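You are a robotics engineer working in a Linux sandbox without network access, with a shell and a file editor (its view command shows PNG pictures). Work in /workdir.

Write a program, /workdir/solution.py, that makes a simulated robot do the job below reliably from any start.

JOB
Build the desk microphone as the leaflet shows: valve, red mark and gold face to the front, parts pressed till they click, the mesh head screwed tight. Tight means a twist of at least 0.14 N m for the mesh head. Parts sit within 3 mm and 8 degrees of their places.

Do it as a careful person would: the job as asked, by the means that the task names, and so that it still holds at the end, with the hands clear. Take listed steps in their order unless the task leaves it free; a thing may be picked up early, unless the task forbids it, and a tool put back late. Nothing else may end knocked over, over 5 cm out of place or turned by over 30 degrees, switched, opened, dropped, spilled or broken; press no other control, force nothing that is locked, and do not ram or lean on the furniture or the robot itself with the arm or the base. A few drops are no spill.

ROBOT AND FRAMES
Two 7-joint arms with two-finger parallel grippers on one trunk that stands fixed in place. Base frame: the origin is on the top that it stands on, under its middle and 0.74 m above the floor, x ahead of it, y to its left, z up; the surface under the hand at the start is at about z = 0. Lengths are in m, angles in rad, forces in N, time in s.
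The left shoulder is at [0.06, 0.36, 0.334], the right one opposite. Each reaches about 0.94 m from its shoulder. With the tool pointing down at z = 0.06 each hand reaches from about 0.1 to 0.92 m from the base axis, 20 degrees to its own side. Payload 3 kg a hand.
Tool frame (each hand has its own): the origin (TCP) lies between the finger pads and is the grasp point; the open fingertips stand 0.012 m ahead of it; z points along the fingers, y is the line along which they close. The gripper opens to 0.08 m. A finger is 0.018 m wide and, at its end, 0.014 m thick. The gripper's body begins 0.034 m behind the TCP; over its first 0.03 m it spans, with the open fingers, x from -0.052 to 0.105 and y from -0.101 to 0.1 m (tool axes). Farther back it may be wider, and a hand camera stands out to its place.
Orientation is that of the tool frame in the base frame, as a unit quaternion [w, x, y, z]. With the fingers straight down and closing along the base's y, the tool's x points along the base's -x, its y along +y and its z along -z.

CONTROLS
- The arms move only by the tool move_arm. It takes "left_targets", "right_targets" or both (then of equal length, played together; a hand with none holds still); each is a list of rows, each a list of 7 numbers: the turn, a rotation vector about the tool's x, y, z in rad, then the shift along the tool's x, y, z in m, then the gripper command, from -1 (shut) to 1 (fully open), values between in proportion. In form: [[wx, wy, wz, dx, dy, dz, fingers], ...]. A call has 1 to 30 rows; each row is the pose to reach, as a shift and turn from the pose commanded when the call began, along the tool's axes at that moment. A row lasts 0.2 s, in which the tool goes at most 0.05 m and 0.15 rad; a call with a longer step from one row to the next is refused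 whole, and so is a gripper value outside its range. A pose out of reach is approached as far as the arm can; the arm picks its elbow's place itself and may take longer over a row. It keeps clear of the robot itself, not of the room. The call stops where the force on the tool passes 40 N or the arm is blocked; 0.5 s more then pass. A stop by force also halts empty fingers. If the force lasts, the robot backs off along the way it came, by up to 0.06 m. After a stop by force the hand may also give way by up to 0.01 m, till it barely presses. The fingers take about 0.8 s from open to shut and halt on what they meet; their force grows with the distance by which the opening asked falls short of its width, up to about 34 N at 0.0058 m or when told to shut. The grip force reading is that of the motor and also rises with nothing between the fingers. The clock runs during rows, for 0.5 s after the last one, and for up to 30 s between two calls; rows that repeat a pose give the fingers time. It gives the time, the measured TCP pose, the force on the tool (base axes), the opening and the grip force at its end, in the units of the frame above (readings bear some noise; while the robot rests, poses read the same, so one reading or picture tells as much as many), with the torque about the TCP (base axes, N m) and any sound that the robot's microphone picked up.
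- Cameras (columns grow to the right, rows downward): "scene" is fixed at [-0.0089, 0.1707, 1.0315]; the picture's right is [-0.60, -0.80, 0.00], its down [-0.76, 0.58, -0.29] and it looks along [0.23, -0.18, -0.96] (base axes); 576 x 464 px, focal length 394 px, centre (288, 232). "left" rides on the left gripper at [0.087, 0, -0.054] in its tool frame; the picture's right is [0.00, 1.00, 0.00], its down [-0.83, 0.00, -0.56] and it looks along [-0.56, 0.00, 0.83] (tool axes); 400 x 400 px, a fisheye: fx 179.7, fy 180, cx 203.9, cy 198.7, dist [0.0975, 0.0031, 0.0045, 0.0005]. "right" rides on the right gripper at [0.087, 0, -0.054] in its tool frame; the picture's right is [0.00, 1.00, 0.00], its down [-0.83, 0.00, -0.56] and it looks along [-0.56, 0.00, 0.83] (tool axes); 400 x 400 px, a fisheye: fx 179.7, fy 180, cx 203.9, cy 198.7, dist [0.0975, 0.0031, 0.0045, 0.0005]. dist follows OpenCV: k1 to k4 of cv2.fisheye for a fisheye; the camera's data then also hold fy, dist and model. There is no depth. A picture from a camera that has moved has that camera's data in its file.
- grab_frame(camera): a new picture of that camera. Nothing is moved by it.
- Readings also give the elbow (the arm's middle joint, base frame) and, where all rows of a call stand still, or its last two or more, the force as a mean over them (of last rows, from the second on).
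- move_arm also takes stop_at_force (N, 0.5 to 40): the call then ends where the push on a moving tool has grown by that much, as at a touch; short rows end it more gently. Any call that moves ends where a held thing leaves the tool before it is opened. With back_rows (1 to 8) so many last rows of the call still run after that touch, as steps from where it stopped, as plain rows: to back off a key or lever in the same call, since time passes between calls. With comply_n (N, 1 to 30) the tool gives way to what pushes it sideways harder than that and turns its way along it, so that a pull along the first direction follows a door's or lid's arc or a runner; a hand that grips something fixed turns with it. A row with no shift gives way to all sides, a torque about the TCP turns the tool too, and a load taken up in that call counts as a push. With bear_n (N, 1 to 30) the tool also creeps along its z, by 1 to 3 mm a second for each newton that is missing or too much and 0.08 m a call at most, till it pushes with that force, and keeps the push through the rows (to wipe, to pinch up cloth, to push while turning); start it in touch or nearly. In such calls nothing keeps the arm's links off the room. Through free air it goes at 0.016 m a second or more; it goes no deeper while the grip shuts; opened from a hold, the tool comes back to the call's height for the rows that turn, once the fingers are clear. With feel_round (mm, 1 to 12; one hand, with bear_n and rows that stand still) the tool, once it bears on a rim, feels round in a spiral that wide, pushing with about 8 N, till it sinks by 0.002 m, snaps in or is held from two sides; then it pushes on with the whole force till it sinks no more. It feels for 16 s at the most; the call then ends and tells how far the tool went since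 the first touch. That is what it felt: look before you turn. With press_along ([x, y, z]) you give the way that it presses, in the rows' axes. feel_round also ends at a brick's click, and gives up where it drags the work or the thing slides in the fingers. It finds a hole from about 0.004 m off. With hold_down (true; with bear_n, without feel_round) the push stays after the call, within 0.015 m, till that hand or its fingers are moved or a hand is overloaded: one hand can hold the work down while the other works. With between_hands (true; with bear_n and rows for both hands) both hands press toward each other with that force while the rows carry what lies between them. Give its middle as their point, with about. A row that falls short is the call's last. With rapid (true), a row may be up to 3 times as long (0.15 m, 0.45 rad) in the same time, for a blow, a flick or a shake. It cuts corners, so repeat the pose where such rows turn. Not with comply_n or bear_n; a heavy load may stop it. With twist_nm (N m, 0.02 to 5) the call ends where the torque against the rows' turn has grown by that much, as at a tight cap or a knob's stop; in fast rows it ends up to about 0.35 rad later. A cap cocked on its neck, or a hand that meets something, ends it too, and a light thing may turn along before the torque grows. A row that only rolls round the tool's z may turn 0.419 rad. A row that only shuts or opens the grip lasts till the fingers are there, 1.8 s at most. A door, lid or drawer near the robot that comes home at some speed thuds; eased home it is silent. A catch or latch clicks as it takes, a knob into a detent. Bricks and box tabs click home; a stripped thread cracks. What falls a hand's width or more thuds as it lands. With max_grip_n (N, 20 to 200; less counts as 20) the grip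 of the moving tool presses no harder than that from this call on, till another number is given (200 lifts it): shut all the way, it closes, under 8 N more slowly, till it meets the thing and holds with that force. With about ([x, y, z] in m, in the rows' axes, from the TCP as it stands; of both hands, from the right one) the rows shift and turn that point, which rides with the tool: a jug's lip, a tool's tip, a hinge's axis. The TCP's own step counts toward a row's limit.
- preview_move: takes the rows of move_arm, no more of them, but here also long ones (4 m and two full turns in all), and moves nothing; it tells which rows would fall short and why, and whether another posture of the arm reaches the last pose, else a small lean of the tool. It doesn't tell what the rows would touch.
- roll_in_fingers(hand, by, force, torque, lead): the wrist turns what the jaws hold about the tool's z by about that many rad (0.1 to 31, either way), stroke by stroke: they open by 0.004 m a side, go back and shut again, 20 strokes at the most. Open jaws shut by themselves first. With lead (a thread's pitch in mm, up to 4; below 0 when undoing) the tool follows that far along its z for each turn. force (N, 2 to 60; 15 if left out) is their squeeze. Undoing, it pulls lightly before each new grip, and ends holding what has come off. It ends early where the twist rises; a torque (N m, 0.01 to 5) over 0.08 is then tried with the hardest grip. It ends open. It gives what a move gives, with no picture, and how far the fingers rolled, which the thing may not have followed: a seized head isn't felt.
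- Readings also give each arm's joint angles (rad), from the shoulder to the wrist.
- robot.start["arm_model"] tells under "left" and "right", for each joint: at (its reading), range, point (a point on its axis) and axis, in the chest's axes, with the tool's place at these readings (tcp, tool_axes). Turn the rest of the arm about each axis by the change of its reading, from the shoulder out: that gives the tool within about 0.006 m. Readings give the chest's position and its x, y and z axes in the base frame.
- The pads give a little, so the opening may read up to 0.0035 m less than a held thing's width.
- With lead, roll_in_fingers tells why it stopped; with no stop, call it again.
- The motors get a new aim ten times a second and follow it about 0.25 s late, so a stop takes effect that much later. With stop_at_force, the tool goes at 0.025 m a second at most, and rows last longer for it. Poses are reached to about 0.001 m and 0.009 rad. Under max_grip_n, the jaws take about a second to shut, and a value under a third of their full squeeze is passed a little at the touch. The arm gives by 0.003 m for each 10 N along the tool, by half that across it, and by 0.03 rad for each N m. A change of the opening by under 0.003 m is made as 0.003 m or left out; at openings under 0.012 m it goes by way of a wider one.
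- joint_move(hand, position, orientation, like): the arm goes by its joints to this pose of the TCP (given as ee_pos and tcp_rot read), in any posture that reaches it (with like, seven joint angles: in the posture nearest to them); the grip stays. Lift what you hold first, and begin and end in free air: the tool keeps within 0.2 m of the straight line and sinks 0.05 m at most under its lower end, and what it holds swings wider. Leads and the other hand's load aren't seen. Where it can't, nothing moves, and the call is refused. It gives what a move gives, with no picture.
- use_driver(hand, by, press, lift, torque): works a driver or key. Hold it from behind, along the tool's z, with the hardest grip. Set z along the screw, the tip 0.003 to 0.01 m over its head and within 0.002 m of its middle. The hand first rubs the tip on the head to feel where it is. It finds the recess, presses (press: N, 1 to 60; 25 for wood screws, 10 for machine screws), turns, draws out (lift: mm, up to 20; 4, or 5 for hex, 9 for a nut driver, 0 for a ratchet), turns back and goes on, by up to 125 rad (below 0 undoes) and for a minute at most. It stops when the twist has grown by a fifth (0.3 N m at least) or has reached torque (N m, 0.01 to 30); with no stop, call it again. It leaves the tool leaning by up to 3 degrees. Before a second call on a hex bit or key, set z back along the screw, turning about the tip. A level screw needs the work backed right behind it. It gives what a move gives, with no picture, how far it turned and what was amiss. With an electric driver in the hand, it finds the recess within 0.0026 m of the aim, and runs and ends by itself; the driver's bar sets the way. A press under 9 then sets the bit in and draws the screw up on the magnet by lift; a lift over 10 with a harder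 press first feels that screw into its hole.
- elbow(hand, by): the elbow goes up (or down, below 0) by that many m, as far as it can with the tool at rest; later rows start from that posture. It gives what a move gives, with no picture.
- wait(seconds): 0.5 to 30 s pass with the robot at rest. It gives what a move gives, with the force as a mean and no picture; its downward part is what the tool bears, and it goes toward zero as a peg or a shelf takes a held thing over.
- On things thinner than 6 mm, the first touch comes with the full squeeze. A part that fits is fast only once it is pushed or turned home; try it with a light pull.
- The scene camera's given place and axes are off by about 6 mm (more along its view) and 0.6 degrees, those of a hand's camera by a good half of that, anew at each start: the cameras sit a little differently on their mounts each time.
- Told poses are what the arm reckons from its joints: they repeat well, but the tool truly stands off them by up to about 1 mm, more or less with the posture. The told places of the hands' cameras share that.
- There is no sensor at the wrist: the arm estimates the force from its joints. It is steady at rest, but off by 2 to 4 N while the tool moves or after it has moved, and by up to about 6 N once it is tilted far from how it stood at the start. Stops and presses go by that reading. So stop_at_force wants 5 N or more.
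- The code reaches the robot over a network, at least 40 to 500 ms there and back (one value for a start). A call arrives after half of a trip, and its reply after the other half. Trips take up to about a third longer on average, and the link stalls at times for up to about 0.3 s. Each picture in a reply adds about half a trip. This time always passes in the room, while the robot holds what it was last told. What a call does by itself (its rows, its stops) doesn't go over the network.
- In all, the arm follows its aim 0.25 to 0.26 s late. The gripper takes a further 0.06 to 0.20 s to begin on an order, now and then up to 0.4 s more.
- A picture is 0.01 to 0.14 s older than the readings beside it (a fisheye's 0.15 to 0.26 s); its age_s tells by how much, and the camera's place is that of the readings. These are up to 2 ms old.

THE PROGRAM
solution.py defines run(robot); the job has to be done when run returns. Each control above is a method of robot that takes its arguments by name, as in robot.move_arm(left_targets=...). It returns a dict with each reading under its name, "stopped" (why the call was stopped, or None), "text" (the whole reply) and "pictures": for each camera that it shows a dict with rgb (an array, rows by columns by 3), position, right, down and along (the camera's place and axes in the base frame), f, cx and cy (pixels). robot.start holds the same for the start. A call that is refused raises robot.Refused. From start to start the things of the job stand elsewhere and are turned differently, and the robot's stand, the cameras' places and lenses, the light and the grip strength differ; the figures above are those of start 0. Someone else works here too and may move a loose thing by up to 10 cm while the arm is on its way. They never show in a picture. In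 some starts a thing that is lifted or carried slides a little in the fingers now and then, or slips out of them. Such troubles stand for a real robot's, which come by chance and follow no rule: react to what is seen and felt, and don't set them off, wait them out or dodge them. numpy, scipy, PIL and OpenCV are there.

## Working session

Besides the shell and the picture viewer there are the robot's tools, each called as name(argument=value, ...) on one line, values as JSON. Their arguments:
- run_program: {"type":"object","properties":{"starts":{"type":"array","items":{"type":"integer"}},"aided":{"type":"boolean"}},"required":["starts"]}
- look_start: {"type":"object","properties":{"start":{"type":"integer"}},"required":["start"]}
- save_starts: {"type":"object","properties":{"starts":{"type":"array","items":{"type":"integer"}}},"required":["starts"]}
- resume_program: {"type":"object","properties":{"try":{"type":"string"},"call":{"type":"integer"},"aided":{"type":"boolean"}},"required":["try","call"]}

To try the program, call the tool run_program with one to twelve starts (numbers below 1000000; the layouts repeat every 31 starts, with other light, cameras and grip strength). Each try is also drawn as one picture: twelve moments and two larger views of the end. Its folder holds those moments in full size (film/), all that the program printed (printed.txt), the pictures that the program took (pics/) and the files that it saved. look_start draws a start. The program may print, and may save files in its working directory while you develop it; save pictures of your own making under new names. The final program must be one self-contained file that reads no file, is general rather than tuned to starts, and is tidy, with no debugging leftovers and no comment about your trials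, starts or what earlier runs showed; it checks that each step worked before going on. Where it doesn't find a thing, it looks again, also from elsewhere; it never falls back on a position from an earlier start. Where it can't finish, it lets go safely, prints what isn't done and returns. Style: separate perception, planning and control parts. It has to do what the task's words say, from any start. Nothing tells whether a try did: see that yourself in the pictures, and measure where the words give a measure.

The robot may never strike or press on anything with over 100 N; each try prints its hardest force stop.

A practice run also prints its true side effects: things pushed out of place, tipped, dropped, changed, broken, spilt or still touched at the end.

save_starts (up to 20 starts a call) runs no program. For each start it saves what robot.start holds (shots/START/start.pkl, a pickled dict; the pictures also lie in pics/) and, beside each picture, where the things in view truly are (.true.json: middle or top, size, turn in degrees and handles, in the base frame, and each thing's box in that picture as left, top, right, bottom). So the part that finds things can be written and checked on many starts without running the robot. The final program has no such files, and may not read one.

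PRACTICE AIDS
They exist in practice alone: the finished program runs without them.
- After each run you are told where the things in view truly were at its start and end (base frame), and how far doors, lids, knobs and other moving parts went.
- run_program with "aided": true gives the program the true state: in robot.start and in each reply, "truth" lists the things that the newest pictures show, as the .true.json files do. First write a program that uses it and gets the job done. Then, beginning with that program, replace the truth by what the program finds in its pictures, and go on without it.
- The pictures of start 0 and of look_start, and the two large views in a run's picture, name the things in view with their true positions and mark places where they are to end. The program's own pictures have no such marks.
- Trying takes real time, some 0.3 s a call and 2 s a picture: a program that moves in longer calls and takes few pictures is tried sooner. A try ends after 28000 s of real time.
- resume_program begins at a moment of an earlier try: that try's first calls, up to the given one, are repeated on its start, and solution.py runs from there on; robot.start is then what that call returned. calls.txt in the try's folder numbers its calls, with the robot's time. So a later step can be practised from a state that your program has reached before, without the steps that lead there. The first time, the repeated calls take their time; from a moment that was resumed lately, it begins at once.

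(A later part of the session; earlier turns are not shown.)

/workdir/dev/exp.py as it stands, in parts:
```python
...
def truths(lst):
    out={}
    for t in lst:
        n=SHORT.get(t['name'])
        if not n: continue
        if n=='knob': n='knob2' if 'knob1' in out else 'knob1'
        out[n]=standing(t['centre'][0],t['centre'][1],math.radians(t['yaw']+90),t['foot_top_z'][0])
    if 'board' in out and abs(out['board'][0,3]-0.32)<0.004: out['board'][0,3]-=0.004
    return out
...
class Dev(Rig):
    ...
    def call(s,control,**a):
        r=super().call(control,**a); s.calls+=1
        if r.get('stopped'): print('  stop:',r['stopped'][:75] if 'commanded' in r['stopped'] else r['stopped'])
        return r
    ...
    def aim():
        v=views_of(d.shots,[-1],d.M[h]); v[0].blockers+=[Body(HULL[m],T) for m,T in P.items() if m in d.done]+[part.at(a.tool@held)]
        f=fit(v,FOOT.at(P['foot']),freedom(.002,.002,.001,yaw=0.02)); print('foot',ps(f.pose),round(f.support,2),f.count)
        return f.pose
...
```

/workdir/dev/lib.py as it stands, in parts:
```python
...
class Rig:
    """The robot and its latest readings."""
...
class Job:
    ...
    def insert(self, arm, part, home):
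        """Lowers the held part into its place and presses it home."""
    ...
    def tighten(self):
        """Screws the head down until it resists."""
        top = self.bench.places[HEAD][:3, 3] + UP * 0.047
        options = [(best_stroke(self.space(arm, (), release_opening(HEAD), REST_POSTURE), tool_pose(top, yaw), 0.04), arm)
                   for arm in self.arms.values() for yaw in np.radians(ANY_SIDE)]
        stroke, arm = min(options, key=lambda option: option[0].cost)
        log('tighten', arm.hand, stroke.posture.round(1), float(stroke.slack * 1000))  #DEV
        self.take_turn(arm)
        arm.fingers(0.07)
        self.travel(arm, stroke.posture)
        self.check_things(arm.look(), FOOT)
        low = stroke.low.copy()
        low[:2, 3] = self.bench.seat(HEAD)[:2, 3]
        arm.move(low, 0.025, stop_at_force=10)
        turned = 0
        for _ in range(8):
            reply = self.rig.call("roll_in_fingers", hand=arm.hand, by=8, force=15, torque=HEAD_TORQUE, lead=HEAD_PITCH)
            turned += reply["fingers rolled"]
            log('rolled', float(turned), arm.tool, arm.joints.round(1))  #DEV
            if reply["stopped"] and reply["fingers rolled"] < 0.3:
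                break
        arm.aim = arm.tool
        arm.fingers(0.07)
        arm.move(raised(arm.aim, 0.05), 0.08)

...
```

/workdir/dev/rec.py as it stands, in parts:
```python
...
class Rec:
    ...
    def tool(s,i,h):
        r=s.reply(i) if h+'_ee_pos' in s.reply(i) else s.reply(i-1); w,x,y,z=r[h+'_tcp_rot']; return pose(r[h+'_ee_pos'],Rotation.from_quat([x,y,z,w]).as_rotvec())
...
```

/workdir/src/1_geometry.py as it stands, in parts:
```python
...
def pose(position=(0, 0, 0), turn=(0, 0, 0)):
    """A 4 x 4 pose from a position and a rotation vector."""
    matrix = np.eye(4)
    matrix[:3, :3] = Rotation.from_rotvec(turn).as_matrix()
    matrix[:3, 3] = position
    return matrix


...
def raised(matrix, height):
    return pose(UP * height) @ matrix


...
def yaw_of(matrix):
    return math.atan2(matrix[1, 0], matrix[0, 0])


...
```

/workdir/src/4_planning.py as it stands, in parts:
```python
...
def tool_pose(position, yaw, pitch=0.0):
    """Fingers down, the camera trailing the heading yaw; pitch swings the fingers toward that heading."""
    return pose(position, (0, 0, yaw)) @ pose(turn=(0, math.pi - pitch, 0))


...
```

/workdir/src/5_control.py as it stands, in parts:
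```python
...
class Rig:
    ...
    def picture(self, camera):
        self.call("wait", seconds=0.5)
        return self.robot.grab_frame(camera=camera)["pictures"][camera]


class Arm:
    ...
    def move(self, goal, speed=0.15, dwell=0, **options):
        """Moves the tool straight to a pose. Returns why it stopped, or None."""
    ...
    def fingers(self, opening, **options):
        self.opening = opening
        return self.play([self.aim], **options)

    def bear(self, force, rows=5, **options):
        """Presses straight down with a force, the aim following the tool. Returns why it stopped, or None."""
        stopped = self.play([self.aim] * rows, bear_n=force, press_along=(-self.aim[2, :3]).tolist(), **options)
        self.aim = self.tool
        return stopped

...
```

View /workdir/dev/m.png

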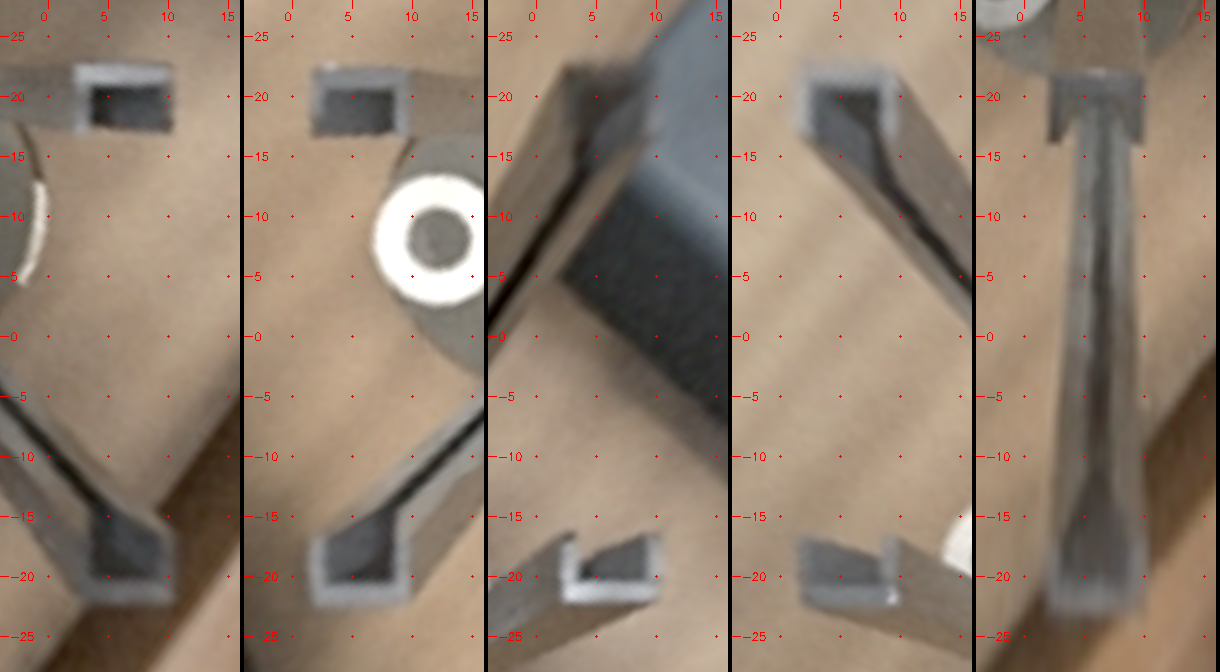

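```bash
cd /workdir && cat > dev/e_head.py <<'E'
import sys; sys.path.insert(0,'/workdir/dev')
from exp import *
def run(robot):
    rig=Rig(robot); a=rig.arms['right']; a.opening=0
    def rep(tag):
        r=rig.readings; print('%-10s'%tag,(a.tool[:3,3]*1000).round(1),a.force,r['right_moment'],[l[:60] for l in r['text'].split('\n') if l.startswith(('heard','stop','fingers'))])
    rep('start'); z0=0.1856
    a.move(raised(a.aim,z0+0.004-a.aim[2,3]),0.02); rep('4')
    for k in range(9):
        a.move(raised(a.aim,-0.0005),0.02,dwell=2); rep('%.1f'%((a.aim[2,3]-z0)*1000))
        if rig.clicks: break
    a.fingers(0.064); rep('open'); rig.call('wait',seconds=1); rep('wait')
    a.move(raised(a.aim,0.05),0.05); rep('up'); rig.picture('right')
E
cp dev/e_head.py solution.py
```

```text
(no output)
```

resume_program(try="016_start33", call=300, aided=true)

```text
start 33: the program ran to its end; ended at 450 s after 15 calls; force stops 0; side effects: none; picture: runs/018_start33/film.png
truly, at the start (base frame, m): microphone foot middle [0.232, -0.063, 0.025], turned -112.0 degrees; damper ring middle [0.224, 0.118, 0.005], turned -101.0 degrees; green amplifier board middle [0.32, -0.21, 0.036], turned -90.0 degrees; body sleeve middle [0.341, 0.292, 0.035], turned -88.0 degrees; transformer can middle [0.291, 0.108, 0.016], turned -114.0 degrees; microphone frame middle [0.178, -0.22, 0.041], turned -95.0 degrees; glass valve middle [0.315, -0.275, 0.038], turned -90.0 degrees; head plate middle [0.253, -0.341, 0.011], turned -113.0 degrees; gold capsule middle [0.315, -0.33, 0.037], turned -90.0 degrees; mesh head middle [0.143, 0.101, 0.032], turned -73.0 degrees; cream knob middle [0.338, 0.09, 0.009], turned -83.0 degrees; cream knob middle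 [0.176, 0.263, 0.009], turned -79.0 degrees; pop screen middle [0.315, -0.405, 0.091], turned -90.0 degrees; microphone leaflet middle [0.5, -0.018, 0.133], turned -100.0 degrees
truly, at the end (base frame, m): microphone foot middle [0.232, -0.063, 0.025], turned -112.0 degrees; damper ring middle [0.243, -0.068, 0.033], turned -108.0 degrees; green amplifier board middle [0.251, -0.071, 0.089], turned -112.0 degrees; body sleeve middle [0.243, -0.068, 0.091], turned -95.0 degrees; transformer can middle [0.287, -0.027, 0.045], turned -107.0 degrees; microphone frame middle [0.243, -0.067, 0.079], turned -112.0 degrees; glass valve middle [0.232, -0.063, 0.085], turned -75.0 degrees; head plate middle [0.243, -0.067, 0.131], turned -113.0 degrees; gold capsule middle [0.243, -0.067, 0.158], turned -112.0 degrees; mesh head middle [0.243, -0.067, 0.171], turned -94.0 degrees; cream knob middle [0.338, 0.09, 0.009], turned -83.0 degrees; cream knob middle [0.176, 0.263, 0.009], turned -79.0 degrees; pop screen middle [0.315, -0.405, 0.091], turned -90.0 degrees; microphone leaflet middle [0.5, -0.018, 0.133], turned -100.0 degrees
start      [242.9 -66.3 232.2] [1.5 0.6 0.6] [-0.16, 0.19, 0.0] []
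4          [243.1 -66.1 189.8] [0.  0.  2.9] [-0.12, 0.01, -0.05] []
3.5        [243.1 -66.1 190. ] [ 0.1 -0.2  2.8] [-0.11, 0.04, -0.06] []
3.0        [242.9 -66.2 188.8] [ 0.  -0.3  2.5] [-0.05, 0.03, -0.09] []
2.5        [242.9 -66.2 188.8] [ 0.1 -0.3  2.5] [-0.05, 0.03, -0.09] []
2.0        [243.3 -66.2 187.3] [ 2.  -1.4  1.6] [-0.02, -0.02, -0.16] []
1.5        [243.4 -66.2 187.2] [ 0.7 -0.8  1.9] [0.01, 0.0, -0.16] []
1.0        [243.4 -66.3 187.2] [ 0.6 -0.7  1.7] [0.01, -0.01, -0.16] []
0.5        [243.6 -66.5 185.9] [ 2.2 -0.9  1.2] [-0.05, 0.01, -0.11] []
0.0        [243.6 -66.5 185.9] [ 2.4 -1.2  1.2] [-0.04, 0.03, -0.13] []
-0.5       [243.7 -66.5 185.9] [ 0.7 -1.7  5.2] [-0.06, 0.09, -0.14] []
open       [243.8 -66.6 184.9] [ 0.3 -0.4  2.3] [0.0, 0.04, -0.13] []
wait       [243.8 -66.6 184.9] [ 0.1 -0.3  2.3] [-0.01, 0.03, -0.14] []
up         [243.6 -66.8 235.4] [-0.9 -0.7 -0.2] [0.13, -0.1, -0.1] []
```

```bash
cd /workdir && cat > dev/e_head2.py <<'E'
import sys; sys.path.insert(0,'/workdir/dev')
from exp import *
def run(robot):
    rig=Rig(robot); a=rig.arms['right']; a.opening=0
    def rep(tag):
        r=rig.readings; print('%-8s'%tag,'%.0f'%r['time'],(a.tool[:3,3]*1000).round(1),a.force,r['right_moment'],'%.1f'%(a.gap*1000),[l[:160] for l in r['text'].split('\n') if l.startswith(('heard','stop','fingers','the'))])
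    def tr():
        r=robot.grab_frame(camera='right'); print('   ',[(t['name'][-5:],t['yaw'],t['foot_top_z']) for t in r['truth'] if t['name'] in('mesh head','head plate','microphone frame','body sleeve')])
    z0=0.1856
    a.move(raised(a.aim,z0+0.008-a.aim[2,3]),0.015,stop_at_force=6)
    a.move(raised(a.aim,z0-0.005-a.aim[2,3]),0.008,stop_at_force=6); rep('touch'); tr()
    a.fingers(0.066); rep('open'); tr()
    T=tool_pose(a.tool[:3,3],yaw_of(a.tool)+math.pi); a.move(T,0.02); rep('upright')
    for k in range(6):
        r=rig.call('roll_in_fingers',hand='right',by=8,force=15,torque=0.3,lead=1.5); rep('roll'); tr()
        if k==0: print([x for x in r.keys() if not x.startswith(('left_','right_'))])
E
cp dev/e_head2.py solution.py
```

```text
(no output)
```

resume_program(try="016_start33", call=300, aided=true)

```text
start 33: the program ran to its end; ended at 646 s after 18 calls; force stops 0; side effects: none; picture: runs/019_start33/film.png
truly, at the start (base frame, m): microphone foot middle [0.232, -0.063, 0.025], turned -112.0 degrees; damper ring middle [0.224, 0.118, 0.005], turned -101.0 degrees; green amplifier board middle [0.32, -0.21, 0.036], turned -90.0 degrees; body sleeve middle [0.341, 0.292, 0.035], turned -88.0 degrees; transformer can middle [0.291, 0.108, 0.016], turned -114.0 degrees; microphone frame middle [0.178, -0.22, 0.041], turned -95.0 degrees; glass valve middle [0.315, -0.275, 0.038], turned -90.0 degrees; head plate middle [0.253, -0.341, 0.011], turned -113.0 degrees; gold capsule middle [0.315, -0.33, 0.037], turned -90.0 degrees; mesh head middle [0.143, 0.101, 0.032], turned -73.0 degrees; cream knob middle [0.338, 0.09, 0.009], turned -83.0 degrees; cream knob middle [0.176, 0.263, 0.009], turned -79.0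 degrees; pop screen middle [0.315, -0.405, 0.091], turned -90.0 degrees; microphone leaflet middle [0.5, -0.018, 0.133], turned -100.0 degrees
truly, at the end (base frame, m): microphone foot middle [0.232, -0.063, 0.025], turned -112.0 degrees; damper ring middle [0.243, -0.067, 0.033], turned -108.0 degrees; body sleeve middle [0.243, -0.067, 0.091], turned -118.0 degrees; transformer can middle [0.287, -0.027, 0.045], turned -107.0 degrees; microphone frame middle [0.243, -0.067, 0.079], turned -112.0 degrees; head plate middle [0.244, -0.067, 0.131], turned 99.0 degrees; gold capsule middle [0.244, -0.066, 0.158], turned 101.0 degrees; mesh head middle [0.243, -0.066, 0.168], turned 36.0 degrees; cream knob middle [0.338, 0.09, 0.009], turned -83.0 degrees; cream knob middle [0.176, 0.263, 0.009], turned -79.0 degrees; pop screen middle [0.315, -0.405, 0.091], turned -90.0 degrees; microphone leaflet middle [0.5, -0.018, 0.133], turned -100.0 degrees
touch    435 [243.8 -66.6 186.1] [ 0.3 -0.7  2.7] [0.0, -0.04, -0.09] 52.1 ["stopped in row 7 (right hand): the force on the tool changed by as much as was asked; the commanded pose now lies on the row's line, as far along as the tool go"]
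    [('leeve', -95.0, [0.056, 0.126]), ('frame', -112.0, [0.038, 0.12]), ('plate', -113.0, [0.12, 0.141]), (' head', -94.0, [0.14, 0.203])]
open     436 [243.8 -66.6 186. ] [-0.7 -0.2  2.6] [0.01, -0.06, -0.06] 66.3 []
    [('leeve', -95.0, [0.056, 0.126]), ('frame', -112.0, [0.038, 0.12]), ('plate', -113.0, [0.12, 0.141]), (' head', -94.0, [0.14, 0.203])]
upright  437 [242.8 -66.4 186.2] [ 1.1 -1.3  1.1] [0.04, 0.18, -0.21] 66.3 []
roll     468 [243.2 -66.7 185.2] [-1.3 -1.1  1.5] [-0.02, -0.1, -0.22] 66.3 ['heard: pop', 'fingers rolled: 7.994']
    [('leeve', -100.0, [0.056, 0.126]), ('frame', -112.0, [0.038, 0.12]), ('plate', -65.0, [0.12, 0.142]), (' head', 168.0, [0.139, 0.203])]
['stopped', 'text', 'time', 'chest position', 'chest axes', 'head pan, tilt', 'heard', 'fingers rolled', 'strokes', 'truth', 'pictures']
roll     507 [243.3 -66.9 185. ] [-1.1  0.   2.5] [0.02, -0.15, -0.05] 66.3 ['fingers rolled: 7.994']
    [('leeve', -108.0, [0.056, 0.126]), ('frame', -112.0, [0.038, 0.12]), ('plate', -15.0, [0.12, 0.142]), (' head', 69.0, [0.138, 0.202])]
roll     537 [244.8 -65.6 184.7] [-0.6  0.3  2.5] [-0.17, -0.05, -0.14] 66.3 ['fingers rolled: 7.994']
    [('leeve', -111.0, [0.056, 0.126]), ('frame', -112.0, [0.038, 0.12]), ('plate', 46.0, [0.12, 0.142]), (' head', -29.0, [0.137, 0.201])]
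roll     577 [245.1 -65.2 183.9] [2.3 0.6 1.5] [-0.12, 0.29, -0.06] 66.7 ['fingers rolled: 7.994']
    [('leeve', -114.0, [0.056, 0.126]), ('frame', -112.0, [0.038, 0.12]), ('plate', 93.0, [0.12, 0.142]), (' head', -128.0, [0.137, 0.201])]
roll     607 [242.7 -65.8 183.5] [-0.2  1.1  1.3] [-0.19, 0.09, -0.12] 66.7 ['fingers rolled: 7.994']
    [('leeve', -116.0, [0.056, 0.126]), ('frame', -112.0, [0.038, 0.12]), ('plate', 122.0, [0.12, 0.142]), (' head', 134.0, [0.136, 0.2])]
roll     646 [243.5 -66.  182.6] [0.1 1.5 3.2] [-0.17, 0.13, -0.06] 66.3 ['fingers rolled: 7.994']
    [('leeve', -118.0, [0.056, 0.126]), ('frame', -112.0, [0.038, 0.12]), ('plate', 99.0, [0.12, 0.142]), (' head', 36.0, [0.136, 0.2])]
```

```bash
cd /workdir && for r in 011 012 013; do echo == $r; grep -v "^ *$" runs/${r}_start9/printed.txt | grep -n -i "head\|roll\|pop\|snap" | cut -c1-260 | tail -32; done; grep -n "roll_in" -B8 -A4 runs/012_start9/solution.py | cut -c1-220 | tail -30
```

```text
== 011
2:left pitch -20 heading 316 298
16:right pitch -10 heading 59 43
25:touch          t 112.4 pos [287.8 -28.8  54.9] F [ 0.7  3.6 -4.4] M [-0.11, -0.15, 0.06] gap 28.6 grip 41.1 ['heard: snap']
29:left pitch 0 heading 347 358
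43:bear 20        t 151.7 pos [267.4 -82.8 106.5] F [ 0.4  8.8 17.7] M [-0.03, -0.02, -0.09] gap 44.5 grip 41.1 ['heard: snap']
47:left pitch -10 heading 270 268
67:left pitch 0 heading 315 358
82:bear 17        t 227.7 pos [248.6 -81.5  97.8] F [-1.1  2.1 16.7] M [0.13, 0.01, -0.04] gap 17.7 grip 41.6 ['heard: snap']
86:right pitch -10 heading 65 58
106:left pitch 0 heading 328 298
120:bear 20        t 317.9 pos [260.2 -83.5 139.5] F [-2.6  5.8 17.8] M [-0.1, -0.04, -0.02] gap 52.7 grip 41.5 ['heard: snap']
124:left pitch 20 heading 270 268
138:bear 20        t 350.5 pos [259.5 -83.9 173.9] F [-5.4  6.  17.8] M [0.07, -0.03, 0.08] gap 11.6 grip 41.3 ['heard: snap']
141:----- head call 272
142:right pitch -10 heading 77 58
151:touch          t 386.0 pos [259.8 -82.3 186.2] F [-0.7  1.5  0.4] M [-0.01, 0.03, 0.11] gap 52.4 grip 40.7 ['heard: pop']
154:open           t 390.4 pos [259.7 -82.4 186.1] F [-0.2  0.7  0. ] M [0.02, 0.06, 0.09] gap 63.6 grip 0.0 ['heard: snap']
== 012
4:roll           t 437.7 pos [259.7 -82.7 180.4] F [-0.6  1.3  0.4] M [-0.11, -0.09, -0.11] gap 66.6 grip 0.1 ['fingers rolled: 6.004', 'strokes: 3']
26:fingers rolled: 6.004
28:[-0.911 -0.122  2.068  2.438  0.183  0.648 -2.887] {'stopped': None, 'time': 437.7, 'fingers rolled': 6.004, 'strokes': 3, 'truth': [{'name': 'microphone foot', 'centre': [0.248, -0.081, 0.025], 'size': [0.152, 0.125, 0.05], 'yaw': -91.0, 'tilt': 0, 'foot_t
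29:roll           t 465.7 pos [259.5 -82.4 178.4] F [ 1.   1.2 -0.4] M [-0.13, -0.03, -0.03] gap 66.6 grip 0.1 ['fingers rolled: 6.004', 'strokes: 3']
51:fingers rolled: 6.004
53:[-0.855 -0.145  2.016  2.44   0.215  0.646 -2.623] {'stopped': None, 'time': 465.7, 'fingers rolled': 6.004, 'strokes': 3, 'truth': [{'name': 'microphone foot', 'centre': [0.248, -0.081, 0.025], 'size': [0.152, 0.125, 0.05], 'yaw': -91.0, 'tilt': 0, 'foot_t
54:roll           t 493.3 pos [259.2 -82.5 176.7] F [-0.6  0.1 -0.1] M [-0.05, -0.12, -0.03] gap 67.7 grip 0.1 ['fingers rolled: 6.004', 'strokes: 3']
76:fingers rolled: 6.004
78:[-0.81  -0.175  1.972  2.435  0.271  0.658 -2.381] {'stopped': None, 'time': 493.3, 'fingers rolled': 6.004, 'strokes': 3, 'truth': [{'name': 'microphone foot', 'centre': [0.248, -0.081, 0.025], 'size': [0.152, 0.125, 0.05], 'yaw': -91.0, 'tilt': 0, 'foot_t
80:roll           t 507.5 pos [259.4 -82.5 176.4] F [-0.4  1.2  0.3] M [-0.12, -0.24, -0.12] gap 67.3 grip 0.1 ['fingers rolled: 0.559', 'strokes: 2']
102:fingers rolled: 0.559
105:[-0.724 -0.227  1.888  2.428  0.365  0.674 -2.131] {'stopped': 'the twist at the wrist rose to the torque asked for', 'time': 507.5, 'fingers rolled': 0.559, 'strokes': 2, 'truth': [{'name': 'microphone foot', 'centre': [0.248, -0.081, 0.025], 'size': [0.1
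107:right pitch -20 heading 71 73
120:bear 17        t 553.9 pos [209.6 -26.8  48.2] F [-3.3 -3.2 17.8] M [-0.04, 0.01, 0.13] gap 21.1 grip 41.0 ['heard: snap']
124:left pitch 20 heading 48 88
134:touch          t 587.5 pos [234.  106.9  59.7] F [ 0.1 -0.4  0.6] M [-0.1, 0.0, -0.15] gap 20.7 grip 40.9 ['the left forearm leant on something, up to 47 N', 'heard: pop', 'hardest press of base, trunk or arm so far: 47 N']
156:left pitch 10 heading 270 268
169:bear 17        t 635.7 pos [201.5 -81.3 190.6] F [-2.   4.7 17.4] M [0.37, 0.01, 0.09] gap 5.4 grip 40.9 ['heard: snap', 'hardest press of base, trunk or arm so far: 47 N']
== 013
1:    [('foot', -91.0, 0.025), ('sleeve', -121.0, 0.091), ('frame', -92.0, 0.079), ('plate', -92.0, 0.131), ('head', -89.0, 0.167)]
3:roll 0.05      t 508.4 pos [259.4 -82.5 176.5] F [ 0.3  0.1 -0.2] M [0.05, -0.05, -0.08] gap 66.3 grip 0.0 ['fingers rolled: 0.314', 'strokes: 2']
4:    [('foot', -91.0, 0.025), ('sleeve', -121.0, 0.091), ('frame', -92.0, 0.079), ('plate', -92.0, 0.131), ('head', -112.0, 0.167)]
6:roll 0.10      t 528.5 pos [259.4 -82.5 176.4] F [-0.2  0.1  0.2] M [0.08, -0.15, -0.12] gap 66.6 grip 0.0 ['fingers rolled: 0.035', 'strokes: 2']
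7:    [('foot', -91.0, 0.025), ('sleeve', -121.0, 0.091), ('frame', -92.0, 0.079), ('plate', -92.0, 0.131), ('head', -119.0, 0.167)]
9:roll 0.14      t 548.6 pos [259.1 -82.6 176.3] F [0.8 0.2 0.1] M [0.06, -0.08, -0.13] gap 67.0 grip 0.1 ['fingers rolled: 0.035', 'strokes: 2']
10:    [('foot', -91.0, 0.025), ('sleeve', -121.0, 0.091), ('frame', -92.0, 0.079), ('plate', -92.0, 0.131), ('head', -125.0, 0.167)]
12:roll 0.20      t 562.9 pos [259.1 -82.5 176.2] F [-0.3 -0.1 -0.1] M [-0.02, -0.22, -0.08] gap 68.0 grip 0.0 ['fingers rolled: 0.035', 'strokes: 2']
13:    [('foot', -91.0, 0.025), ('sleeve', -121.0, 0.091), ('frame', -92.0, 0.079), ('plate', -92.0, 0.131), ('head', -132.0, 0.167)]
15:roll 0.25      t 576.6 pos [260.1 -82.3 176. ] F [-0.8  0.6  1.1] M [-0.08, -0.14, 0.08] gap 67.3 grip 0.0 ['fingers rolled: 0.035', 'strokes: 2']
16:    [('foot', -91.0, 0.025), ('sleeve', -121.0, 0.091), ('frame', -92.0, 0.079), ('plate', -92.0, 0.131), ('head', -134.0, 0.167)]
18:roll 0.30      t 590.4 pos [260.3 -82.6 176.1] F [-0.4  0.9 -0.5] M [-0.12, -0.16, 0.02] gap 68.0 grip 0.1 ['fingers rolled: 0.035', 'strokes: 2']
19:    [('foot', -92.0, 0.025), ('sleeve', -122.0, 0.091), ('frame', -92.0, 0.079), ('plate', -92.0, 0.131), ('head', -134.0, 0.167)]
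21:roll 0.35      t 604.3 pos [260.5 -82.8 176.1] F [-0.5 -0.3  0.8] M [0.09, -0.02, -0.13] gap 68.0 grip 0.0 ['fingers rolled: 0.017', 'strokes: 2']
22:    [('foot', -92.0, 0.025), ('sleeve', -122.0, 0.091), ('frame', -92.0, 0.079), ('plate', -93.0, 0.131), ('head', -136.0, 0.167)]
24:roll 0.40      t 618.1 pos [261.3 -83.1 175.7] F [-0.6  0.9  0. ] M [-0.15, -0.26, -0.09] gap 67.3 grip 0.0 ['fingers rolled: 0.017', 'strokes: 2']
25:    [('foot', -92.0, 0.025), ('sleeve', -122.0, 0.091), ('frame', -93.0, 0.079), ('plate', -93.0, 0.131), ('head', -136.0, 0.167)]
27:roll 0.50      t 632.6 pos [261.  -84.1 176.1] F [0.1 0.4 0.8] M [-0.02, 0.03, -0.1] gap 67.7 grip 0.0 ['fingers rolled: 0.14', 'strokes: 2']
28:    [('foot', -93.0, 0.025), ('sleeve', -122.0, 0.091), ('frame', -93.0, 0.079), ('plate', -93.0, 0.131), ('head', -137.0, 0.167)]
30:roll 0.60      t 654.3 pos [260.9 -81.9 176.1] F [-0.9  0.4  0.2] M [0.01, -0.1, -0.12] gap 67.0 grip 0.1 ['fingers rolled: 0.14', 'strokes: 2']
31:    [('foot', -93.0, 0.025), ('sleeve', -123.0, 0.091), ('frame', -94.0, 0.079), ('plate', -94.0, 0.131), ('head', -137.0, 0.167)]
33:roll 0.80      t 661.7 pos [260.6 -82.7 176.5] F [0.6 0.6 0.1] M [-0.06, -0.14, -0.08] gap 53.0 grip 20.0 ['heard: pop', 'fingers rolled: 0.716', 'strokes: 1']
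34:    [('foot', -96.0, 0.025), ('sleeve', -125.0, 0.091), ('frame', -96.0, 0.079), ('plate', -99.0, 0.131), ('head', -143.0, 0.167)]
35:roll 1.00      t 684.1 pos [260.6 -82.1 176.4] F [0.3 0.6 0.1] M [-0.02, -0.04, -0.1] gap 67.3 grip 0.1 ['fingers rolled: 2.007', 'strokes: 3']
36:    [('foot', -96.0, 0.025), ('sleeve', -130.0, 0.091), ('frame', -96.0, 0.079), ('plate', 146.0, 0.131), ('head', 101.0, 0.167)]
10-    for hd,tl in((-60,75),(-120,75)):
11-        if d.go(h,look_pose(c+UP*0.01,0.12,D(hd),D(tl),D(15))): d.snap(h,'head side')
12-    G=tool_pose(c+UP*0.047,D(-60)); d.go(h,[raised(G,0.04),G]); d.snap(h,'head over')
13-    v=views_of(d.shots,[-1],d.M[h]); v[0].blockers+=[Body(HULL[m],T) for m,T in P.items() if m in d.done]
14-    f=fit(v,FOOT.at(P['foot']),freedom(.002,.002,.001,yaw=0.02)); print('foot',ps(f.pose),round(f.support,2),f.count)
15-    G=f.pose@inverse(P['foot'])@G
16-    a.move(G,0.05); d.rep(h,'at'); print('call',d.calls)
17-    for k in range(6):
18:        r=d.call('roll_in_fingers',hand=h,by=6.0,force=15,torque=0.2,lead=2.0); a.aim=a.tool; a.opening=a.gap; d.rep(h,'roll'); print(r['text']); print(a.joints, {k:v for k,v in r.items() if not k.startswith(('left','
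19-        if r['stopped']: break
20-    a.fingers(0.07); a.move(raised(a.aim,0.05),0.1); d.snap(h,'screwed')
21-    for hd,tl in((-60,75),):
22-        if d.go(h,look_pose(c+UP*0.01,0.12,D(hd),D(tl),D(15))): d.snap(h,'head side')
```

```bash
cd /workdir && cat > dev/hx.py <<'E'
import sys; sys.path.insert(0,'/workdir/dev')
from exp import *
class H:
    def __init__(s,robot):
        s.robot=robot; s.rig=Rig(robot); s.a=s.rig.arms['right']; s.a.opening=0; s.z0=0.1856
    def rep(s,tag,truth=False):
        r=s.rig.readings; a=s.a; t=''
        if truth:
            g=s.robot.grab_frame(camera='right'); t=' '.join('%s %d/%d/%d'%(x['name'][-5:],x['yaw'],x['foot_top_z'][0]*1000,x['tilt']) for x in g['truth'] if x['name'] in('mesh head','head plate','gold capsule'))
        print('%-8s'%tag,(a.tool[:3,3]*1000).round(1),a.force,r['right_moment'],'%.1f'%(a.gap*1000),r.get('heard',''),(r['stopped'] or '')[-40:],r.get('fingers rolled',''),t)
    def place(s):
        a=s.a; a.move(raised(a.aim,s.z0+0.004-a.aim[2,3]),0.02); a.move(raised(a.aim,-0.004),0.004); s.rep('placed',1)
E
cat > solution.py <<'E'
import sys; sys.path.insert(0,'/workdir/dev')
from hx import *
def run(robot):
    h=H(robot); a=h.a; h.place()
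    a.bear(5); h.rep('bear5')
    for k in range(6):
        a.move(raised(a.aim,0.001),0.02,dwell=1); h.rep('up%d'%k,k%2)
    a.move(raised(a.aim,-0.006),0.004); h.rep('down',1)
    a.bear(10); h.rep('bear10')
    a.fingers(0.066); h.rep('open',1)
    T=tool_pose(a.tool[:3,3],yaw_of(a.tool)+math.pi); a.move(T,0.02); h.rep('upright')
    a.fingers(0,max_grip_n=20); h.rep('shut')
    a.move(a.aim@pose(turn=(0,0,1.5)),bear_n=4,comply_n=2); a.aim=a.tool; h.rep('turn',1)
    for k in range(7):
        a.move(raised(a.aim,0.001),0.02,dwell=1); h.rep('up%d'%k,k%2)
        if h.rig.readings.get('heard'): break
    a.move(raised(a.aim,-0.001*k),0.004); h.rep('down',1)
    for f in (10,15,20,25): a.bear(f,comply_n=2); h.rep('bear%d'%f)
    a.fingers(0.066); h.rep('open',1)
E
```

```text
(no output)
```

resume_program(try="016_start33", call=300, aided=true)

```text
start 33: the program ran to its end; ended at 476 s after 40 calls; force stops 0; side effects: none; picture: runs/020_start33/film.png
truly, at the start (base frame, m): microphone foot middle [0.232, -0.063, 0.025], turned -112.0 degrees; damper ring middle [0.224, 0.118, 0.005], turned -101.0 degrees; green amplifier board middle [0.32, -0.21, 0.036], turned -90.0 degrees; body sleeve middle [0.341, 0.292, 0.035], turned -88.0 degrees; transformer can middle [0.291, 0.108, 0.016], turned -114.0 degrees; microphone frame middle [0.178, -0.22, 0.041], turned -95.0 degrees; glass valve middle [0.315, -0.275, 0.038], turned -90.0 degrees; head plate middle [0.253, -0.341, 0.011], turned -113.0 degrees; gold capsule middle [0.315, -0.33, 0.037], turned -90.0 degrees; mesh head middle [0.143, 0.101, 0.032], turned -73.0 degrees; cream knob middle [0.338, 0.09, 0.009], turned -83.0 degrees; cream knob middle [0.176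, 0.263, 0.009], turned -79.0 degrees; pop screen middle [0.315, -0.405, 0.091], turned -90.0 degrees; microphone leaflet middle [0.5, -0.018, 0.133], turned -100.0 degrees
truly, at the end (base frame, m): microphone foot middle [0.232, -0.063, 0.025], turned -112.0 degrees; damper ring middle [0.243, -0.067, 0.033], turned -108.0 degrees; body sleeve middle [0.243, -0.067, 0.091], turned -95.0 degrees; transformer can middle [0.287, -0.027, 0.045], turned -107.0 degrees; microphone frame middle [0.243, -0.067, 0.079], turned -112.0 degrees; head plate middle [0.243, -0.067, 0.131], turned -119.0 degrees; gold capsule middle [0.243, -0.067, 0.158], turned -117.0 degrees; mesh head middle [0.242, -0.067, 0.171], turned -179.0 degrees; cream knob middle [0.338, 0.09, 0.009], turned -83.0 degrees; cream knob middle [0.176, 0.263, 0.009], turned -79.0 degrees; pop screen middle [0.315, -0.405, 0.091], turned -90.0 degrees; microphone leaflet middle [0.5, -0.018, 0.133], turned -100.0 degrees
   [243.9 -66.5 186. ] [-1.1 -2.3  5.3] [-0.13, -0.05, -0.09] 52.1    
up0      [243.9 -66.5 186. ] [-0.8 -1.4  2.6] [-0.1, -0.05, -0.1] 52.1    
up1      [243.9 -66.6 186.1] [-0.2 -0.4 -0.9] [-0.08, -0.04, -0.1] 52.1    plate -113/120/0 psule -112/133/0  head -94/140/0
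up2      [243.6 -66.3 187.7] [-0.5 -1.   0.9] [-0.07, -0.02, -0.11] 52.1    
up3      [243.8 -66.5 188.7] [-0.4 -0.8  0.6] [-0.1, 0.01, -0.1] 52.1    plate -113/120/0 psule -112/133/0  head -94/142/0
up4      [243.7 -66.6 189.9] [-0.4 -1.1  0.4] [-0.01, 0.06, -0.04] 52.1    
up5      [243.7 -66.6 190.8] [-0.6 -0.5  0.8] [-0.07, 0.0, -0.01] 52.1    plate -113/120/0 psule -112/133/0  head -94/144/0
down     [243.5 -66.6 185.7] [-1.4 -0.5  4.3] [0.1, -0.04, -0.03] 52.1    plate -113/120/0 psule -112/133/0  head -94/140/0
bear10   [243.8 -66.2 185.7] [-1.9 -1.7  9. ] [0.07, 0.01, -0.04] 52.1    
open     [243.7 -66.3 185.7] [-1.2 -0.6  3. ] [0.11, -0.03, -0.05] 66.3    plate -113/120/0 psule -112/133/0  head -94/140/0
upright  [243.1 -66.7 184.1] [0.1 0.5 1. ] [-0.1, 0.03, -0.39] 66.3    
shut     [243.  -66.7 184. ] [0.2 0.  0.7] [0.05, 0.02, -0.28] 52.5    
turn     [243.1 -66.7 183.6] [-1.6 -1.5  3.9] [0.0, -0.01, -0.21] 52.5 pop   plate -119/120/0 psule -117/133/0  head -180/139/0
up0      [243.2 -67.4 183.6] [-0.3 -0.7  1.7] [-0.2, 0.0, -0.19] 52.5    
up1      [243.3 -67.1 184.8] [ 0.5 -0.6  1.4] [-0.06, 0.06, -0.17] 52.5    plate -119/121/0 psule -117/134/0  head -180/141/0
up2      [243.4 -67.1 185.3] [ 0.6 -0.8 -0.2] [-0.04, 0.11, -0.15] 52.5    
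up3      [243.4 -67.4 185.9] [ 0.2 -0.9 -0.4] [-0.06, 0.04, -0.17] 52.5    plate -119/122/1 psule -117/136/1  head -180/142/1
up4      [243.2 -67.3 187.2] [ 0.  -1.3 -0.6] [-0.03, 0.06, -0.1] 52.5    
up5      [243.2 -67.4 188. ] [ 0.1 -1.1 -0.8] [-0.02, 0.06, -0.12] 52.5    plate -119/124/1 psule -117/138/1  head -180/144/1
up6      [243.3 -67.3 189.1] [-0.3 -1.3 -1.3] [-0.03, 0.06, -0.12] 52.5    
down     [243.5 -67.2 184.6] [-0.4 -0.7  4.1] [0.1, -0.02, -0.04] 52.5    plate -119/121/0 psule -117/134/0  head -179/140/0
bear10   [243.8 -66.9 184.5] [-1.3 -1.5  9.9] [0.07, -0.03, -0.04] 52.5    
bear15   [243.5 -66.7 184.4] [-0.5 -1.1 14.4] [-0.06, -0.07, -0.04] 52.5    
bear20   [243.8 -66.9 182.4] [-1.1  0.2 17.3] [-0.08, 0.08, -0.04] 52.5    
bear25   [243.5 -66.9 178.6] [ 0.7 -0.3 19.6] [0.09, 0.05, 0.03] 52.5    
open     [243.3 -67.3 178.4] [ 0.2 -1.   2.6] [-0.07, 0.09, -0.01] 66.3    plate -119/120/1 psule -117/133/1  head -179/139/1
```

```bash
cd /workdir && cat > solution.py <<'E'
import sys; sys.path.insert(0,'/workdir/dev')
from hx import *
def run(robot):
    h=H(robot); a=h.a; h.place()
    a.fingers(0.066); h.rep('open',1)
    T=tool_pose(a.tool[:3,3],yaw_of(a.tool)+math.pi); a.move(T,0.02)
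    a.fingers(0,max_grip_n=20); h.rep('shut')
    for k in range(22):
        a.move(a.aim@pose(turn=(0,0,0.12)),dwell=1); h.rep('t%d'%k,k%3==0 or h.rig.readings.get('heard'))
        if h.rig.readings.get('heard'): print(h.rig.readings['text'][-300:]); break
    a.fingers(0.066); h.rep('open',1)
    print([t for t in robot.grab_frame(camera='right')['truth'] if t['name'] in ('mesh head','head plate')])
E
```

```text
(no output)
```

resume_program(try="016_start33", call=300, aided=true)

```text
start 33: the program ran to its end; ended at 449 s after 20 calls; force stops 0; side effects: none; picture: runs/021_start33/film.png
truly, at the start (base frame, m): microphone foot middle [0.232, -0.063, 0.025], turned -112.0 degrees; damper ring middle [0.224, 0.118, 0.005], turned -101.0 degrees; green amplifier board middle [0.32, -0.21, 0.036], turned -90.0 degrees; body sleeve middle [0.341, 0.292, 0.035], turned -88.0 degrees; transformer can middle [0.291, 0.108, 0.016], turned -114.0 degrees; microphone frame middle [0.178, -0.22, 0.041], turned -95.0 degrees; glass valve middle [0.315, -0.275, 0.038], turned -90.0 degrees; head plate middle [0.253, -0.341, 0.011], turned -113.0 degrees; gold capsule middle [0.315, -0.33, 0.037], turned -90.0 degrees; mesh head middle [0.143, 0.101, 0.032], turned -73.0 degrees; cream knob middle [0.338, 0.09, 0.009], turned -83.0 degrees; cream knob middle [0.176, 0.263, 0.009], turned -79.0 degrees; pop screen middle [0.315, -0.405, 0.091], turned -90.0 degrees; microphone leaflet middle [0.5, -0.018, 0.133], turned -100.0 degrees
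truly, at the end (base frame, m): microphone foot middle [0.232, -0.063, 0.025], turned -112.0 degrees; damper ring middle [0.243, -0.067, 0.033], turned -108.0 degrees; body sleeve middle [0.244, -0.067, 0.091], turned -94.0 degrees; transformer can middle [0.287, -0.027, 0.045], turned -107.0 degrees; microphone frame middle [0.243, -0.067, 0.079], turned -112.0 degrees; head plate middle [0.243, -0.066, 0.131], turned -114.0 degrees; gold capsule middle [0.243, -0.066, 0.158], turned -112.0 degrees; mesh head middle [0.243, -0.066, 0.171], turned -142.0 degrees; cream knob middle [0.338, 0.09, 0.009], turned -83.0 degrees; cream knob middle [0.176, 0.263, 0.009], turned -79.0 degrees; pop screen middle [0.315, -0.405, 0.091], turned -90.0 degrees; microphone leaflet middle [0.5, -0.018, 0.133], turned -100.0 degrees
placed   [243.8 -66.5 186.1] [ 1.2 -2.4  1.7] [-0.1, -0.09, -0.08] 52.1    plate -113/120/0 psule -112/133/0  head -94/140/0
open     [243.7 -66.4 186. ] [-0.9 -1.   2.2] [-0.11, -0.05, -0.08] 66.3    plate -113/120/0 psule -112/133/0  head -94/140/0
shut     [244.  -66.5 186.1] [0.7 0.7 1.1] [-0.01, 0.07, -0.26] 52.5    
t0       [244.1 -66.5 186.1] [1.3 0.1 0.5] [-0.04, 0.08, -0.13] 52.5    plate -113/120/0 psule -112/133/0  head -101/140/0
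t1       [244.1 -66.6 186.1] [ 1.3 -1.7  1.1] [0.04, -0.07, -0.18] 52.5    
t2       [244.2 -66.7 186.1] [ 0.6 -1.1  1.9] [0.0, 0.06, -0.12] 52.5    
t3       [244.3 -66.8 186. ] [ 0.8 -0.9  0.8] [-0.15, 0.17, -0.1] 52.5    plate -113/120/0 psule -112/133/0  head -121/140/0
t4       [244.3 -66.9 186. ] [-0.7 -1.   1.4] [0.09, 0.13, -0.13] 52.5    
t5       [244.3 -66.9 186. ] [ 0.2 -0.8  0.7] [-0.02, 0.0, -0.05] 52.5    
t6       [244.5 -66.  185.8] [ 0.7 -0.2  2.6] [-0.06, 0.05, -0.09] 52.5 pop   plate -114/120/0 psule -112/133/0  head -142/140/0
[0.826, -0.353, 0.211, 2.873, 0.119, 0.618, 0.838]
right_elbow: [0.025, -0.373, 0.6581]
right joints allow a turn about the tool's z of: [1.92, -5.236]
chest position: [-0.0002, -0.0001, 0.334]
chest axes: [[1.0, 0.0, 0.0], [0.0, 1.0, 0.0], [0.0, 0.0, 1.0]]
head pan, tilt: [-0.188, 1.082]
heard: pop
open     [244.5 -65.7 186.8] [ 0.6 -0.6  3.1] [0.03, 0.0, -0.1] 66.7 snap   plate -114/120/0 psule -112/133/0  head -142/140/0
[{'name': 'head plate', 'centre': [0.243, -0.066, 0.131], 'size': [0.054, 0.054, 0.021], 'yaw': -114.0, 'tilt': 0, 'foot_top_z': [0.12, 0.141]}, {'name': 'mesh head', 'centre': [0.243, -0.066, 0.171], 'size': [0.054, 0.054, 0.063], 'yaw': -142.0, 'tilt': 0, 'foot_top_z': [0.14, 0.203]}]
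```

```bash
cd /workdir && cat > solution.py <<'E'
import sys; sys.path.insert(0,'/workdir/dev')
from hx import *
def run(robot):
    h=H(robot); a=h.a; h.place(); rig=h.rig
    a.fingers(0.066)
    T=tool_pose(a.tool[:3,3],yaw_of(a.tool)+math.pi); T=T@pose(turn=(0,0,-1.2)); a.move(T,0.02)
    def turn(n,step):
        for k in range(n):
            a.move(a.aim@pose(turn=(0,0,step)))
            if rig.readings.get('heard'):
                h.rep('t%.2f'%((k+1)*step),1); a.fingers(0.066); h.rep(' open',1); a.fingers(0,max_grip_n=20)
                if rig.readings.get('heard'): h.rep(' shut')
    def pull(d=0.003):
        a.move(raised(a.aim,d),0.004); h.rep('pull',1); a.move(raised(a.aim,-d),0.004)
    for trial in range(4):
        print('trial',trial)
        a.fingers(0,max_grip_n=20); turn(30,0.08); pull()
        a.move(a.aim@pose(turn=(0,0,-3.0))); h.rep('back',1); pull(0.006); h.rep('down')
        a.fingers(0.066); a.move(a.aim@pose(turn=(0,0,0.6)))
E
```

```text
(no output)
```

resume_program(try="016_start33", call=300, aided=true)

```text
start 33: the program ran to its end; ended at 619 s after 169 calls; force stops 0; side effects: none; picture: runs/022_start33/film.png
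truly, at the start (base frame, m): microphone foot middle [0.232, -0.063, 0.025], turned -112.0 degrees; damper ring middle [0.224, 0.118, 0.005], turned -101.0 degrees; green amplifier board middle [0.32, -0.21, 0.036], turned -90.0 degrees; body sleeve middle [0.341, 0.292, 0.035], turned -88.0 degrees; transformer can middle [0.291, 0.108, 0.016], turned -114.0 degrees; microphone frame middle [0.178, -0.22, 0.041], turned -95.0 degrees; glass valve middle [0.315, -0.275, 0.038], turned -90.0 degrees; head plate middle [0.253, -0.341, 0.011], turned -113.0 degrees; gold capsule middle [0.315, -0.33, 0.037], turned -90.0 degrees; mesh head middle [0.143, 0.101, 0.032], turned -73.0 degrees; cream knob middle [0.338, 0.09, 0.009], turned -83.0 degrees; cream knob middle [0.176, 0.263, 0.009], turned -79.0 degrees; pop screen middle [0.315, -0.405, 0.091], turned -90.0 degrees; microphone leaflet middle [0.5, -0.018, 0.133], turned -100.0 degrees
truly, at the end (base frame, m): microphone foot middle [0.232, -0.063, 0.025], turned -112.0 degrees; damper ring middle [0.243, -0.067, 0.033], turned -108.0 degrees; body sleeve middle [0.244, -0.067, 0.091], turned -95.0 degrees; transformer can middle [0.287, -0.027, 0.045], turned -107.0 degrees; microphone frame middle [0.243, -0.067, 0.079], turned -112.0 degrees; head plate middle [0.244, -0.067, 0.132], turned 24.0 degrees; gold capsule middle [0.244, -0.067, 0.159], turned 26.0 degrees; mesh head middle [0.244, -0.067, 0.173], turned 47.0 degrees; cream knob middle [0.338, 0.09, 0.009], turned -83.0 degrees; cream knob middle [0.176, 0.263, 0.009], turned -79.0 degrees; pop screen middle [0.315, -0.405, 0.091], turned -90.0 degrees; microphone leaflet middle [0.5, -0.018, 0.133], turned -100.0 degrees
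placed   [243.8 -66.4 186.1] [ 1.4 -2.1  1.7] [-0.11, -0.07, -0.08] 52.1    plate -113/120/0 psule -112/133/0  head -94/140/0
trial 0
pull     [244.  -67.  188.2] [-2.2 -3.5  1.5] [-0.06, -0.2, -0.3] 52.5    plate 111/122/0 psule 112/136/0  head 130/142/0
back     [243.8 -66.7 186.8] [-0.7 -1.6  5.1] [-0.04, 0.11, 0.05] 52.5    plate -80/121/0 psule -78/134/0  head -58/141/0
pull     [244.1 -66.3 191.9] [ 0.7 -0.3  0.3] [-0.12, 0.21, -0.08] 52.5    plate -80/126/0 psule -78/139/0  head -58/146/0
down     [244.  -66.8 187. ] [-2.2 -0.9  4.1] [-0.15, 0.06, -0.08] 52.5    
trial 1
pull     [243.9 -66.  188.8] [-0.3  0.  -0.9] [-0.22, -0.07, -0.11] 53.5    plate 143/124/1 psule 144/137/1  head 165/144/1
back     [243.9 -66.4 186. ] [-2.6 -1.5  1.7] [-0.18, 0.07, -0.13] 53.5    plate -46/121/0 psule -44/135/0  head -24/141/0
pull     [244.1 -66.5 191.9] [-0.1 -0.4  0.9] [-0.03, 0.06, -0.09] 53.5    plate -46/127/0 psule -44/140/0  head -24/147/0
down     [243.7 -66.8 186.4] [ 1.1 -0.5  0.8] [-0.08, 0.23, -0.11] 53.5    
trial 2
pull     [244.7 -65.7 190.1] [-1.1  0.4 -0.3] [-0.28, -0.03, -0.1] 52.5    plate 177/125/1 psule 179/138/1  head -161/145/1
back     [243.5 -66.6 186.9] [-2.1 -4.4  0. ] [-0.01, 0.33, -0.2] 52.5    plate -12/122/1 psule -10/135/1  head 10/141/0
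pull     [244.4 -65.9 192.7] [ 0.7 -1.5 -0.2] [0.14, 0.17, -0.14] 52.5    plate -12/127/0 psule -10/141/0  head 10/147/0
down     [243.9 -66.2 187.4] [-0.5 -2.7  1.2] [0.05, 0.14, -0.11] 52.5    
trial 3
pull     [243.7 -66.7 188.5] [ 0.2 -3.2  2.8] [-0.13, 0.2, 0.02] 53.5    plate -148/123/0 psule -146/136/0  head -126/142/0
back     [243.6 -66.6 186.8] [-0.6 -1.2  0.2] [0.0, 0.43, -0.13] 53.5    plate 24/121/0 psule 26/135/0  head 47/141/0
pull     [243.7 -65.7 192. ] [ 0.2 -0.8 -0.4] [-0.09, 0.18, -0.17] 53.5    plate 24/126/0 psule 26/140/0  head 46/146/0
down     [243.7 -66.3 186.8] [ 0.7 -0.7  1.8] [0.02, 0.27, -0.05] 53.5
```

```bash
cd /workdir && cat >> dev/hx.py <<'E'
    def listen(s):
        call=s.rig.call
        def c(control,**a):
            r=call(control,**a)
            if r.get('heard'): s.rep('  *'+s.tag,1)
            return r
        s.tag=''; s.rig.call=c
    def upright(s,turn=0,dz=0):
        s.tag='open'; s.a.fingers(0.066); s.a.move(tool_pose(s.a.tool[:3,3]+UP*dz,yaw_of(s.a.tool)+math.pi)@pose(turn=(0,0,turn)),0.02)
    def roll(s,by,force,lead=2.0,torque=0.3):
        s.tag='roll'; r=s.rig.call('roll_in_fingers',hand='right',by=by,force=force,torque=torque,lead=lead); s.a.aim=s.a.tool; s.a.opening=s.a.gap; s.rep('roll%d'%force,1); return r
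    def pull(s,d=0.003):
        a=s.a; s.tag='pshut'; a.fingers(0,max_grip_n=20); s.tag='pull'; z=a.tool[2,3]; a.move(raised(a.aim,d),0.004); s.rep('pull %.1f'%((a.tool[2,3]-z)*1000),1); s.tag='pdown'; a.move(raised(a.aim,-d),0.004); s.tag='popen'; a.fingers(0.066)
E
cat > solution.py <<'E'
import sys; sys.path.insert(0,'/workdir/dev')
from hx import *
def run(robot):
    h=H(robot); a=h.a; h.listen(); h.place(); h.upright()
    for k in range(5): h.roll(0.1,2)
    h.pull()
    for k in range(2): h.roll(1,3)
    h.pull()
E
```

```text
(no output)
```

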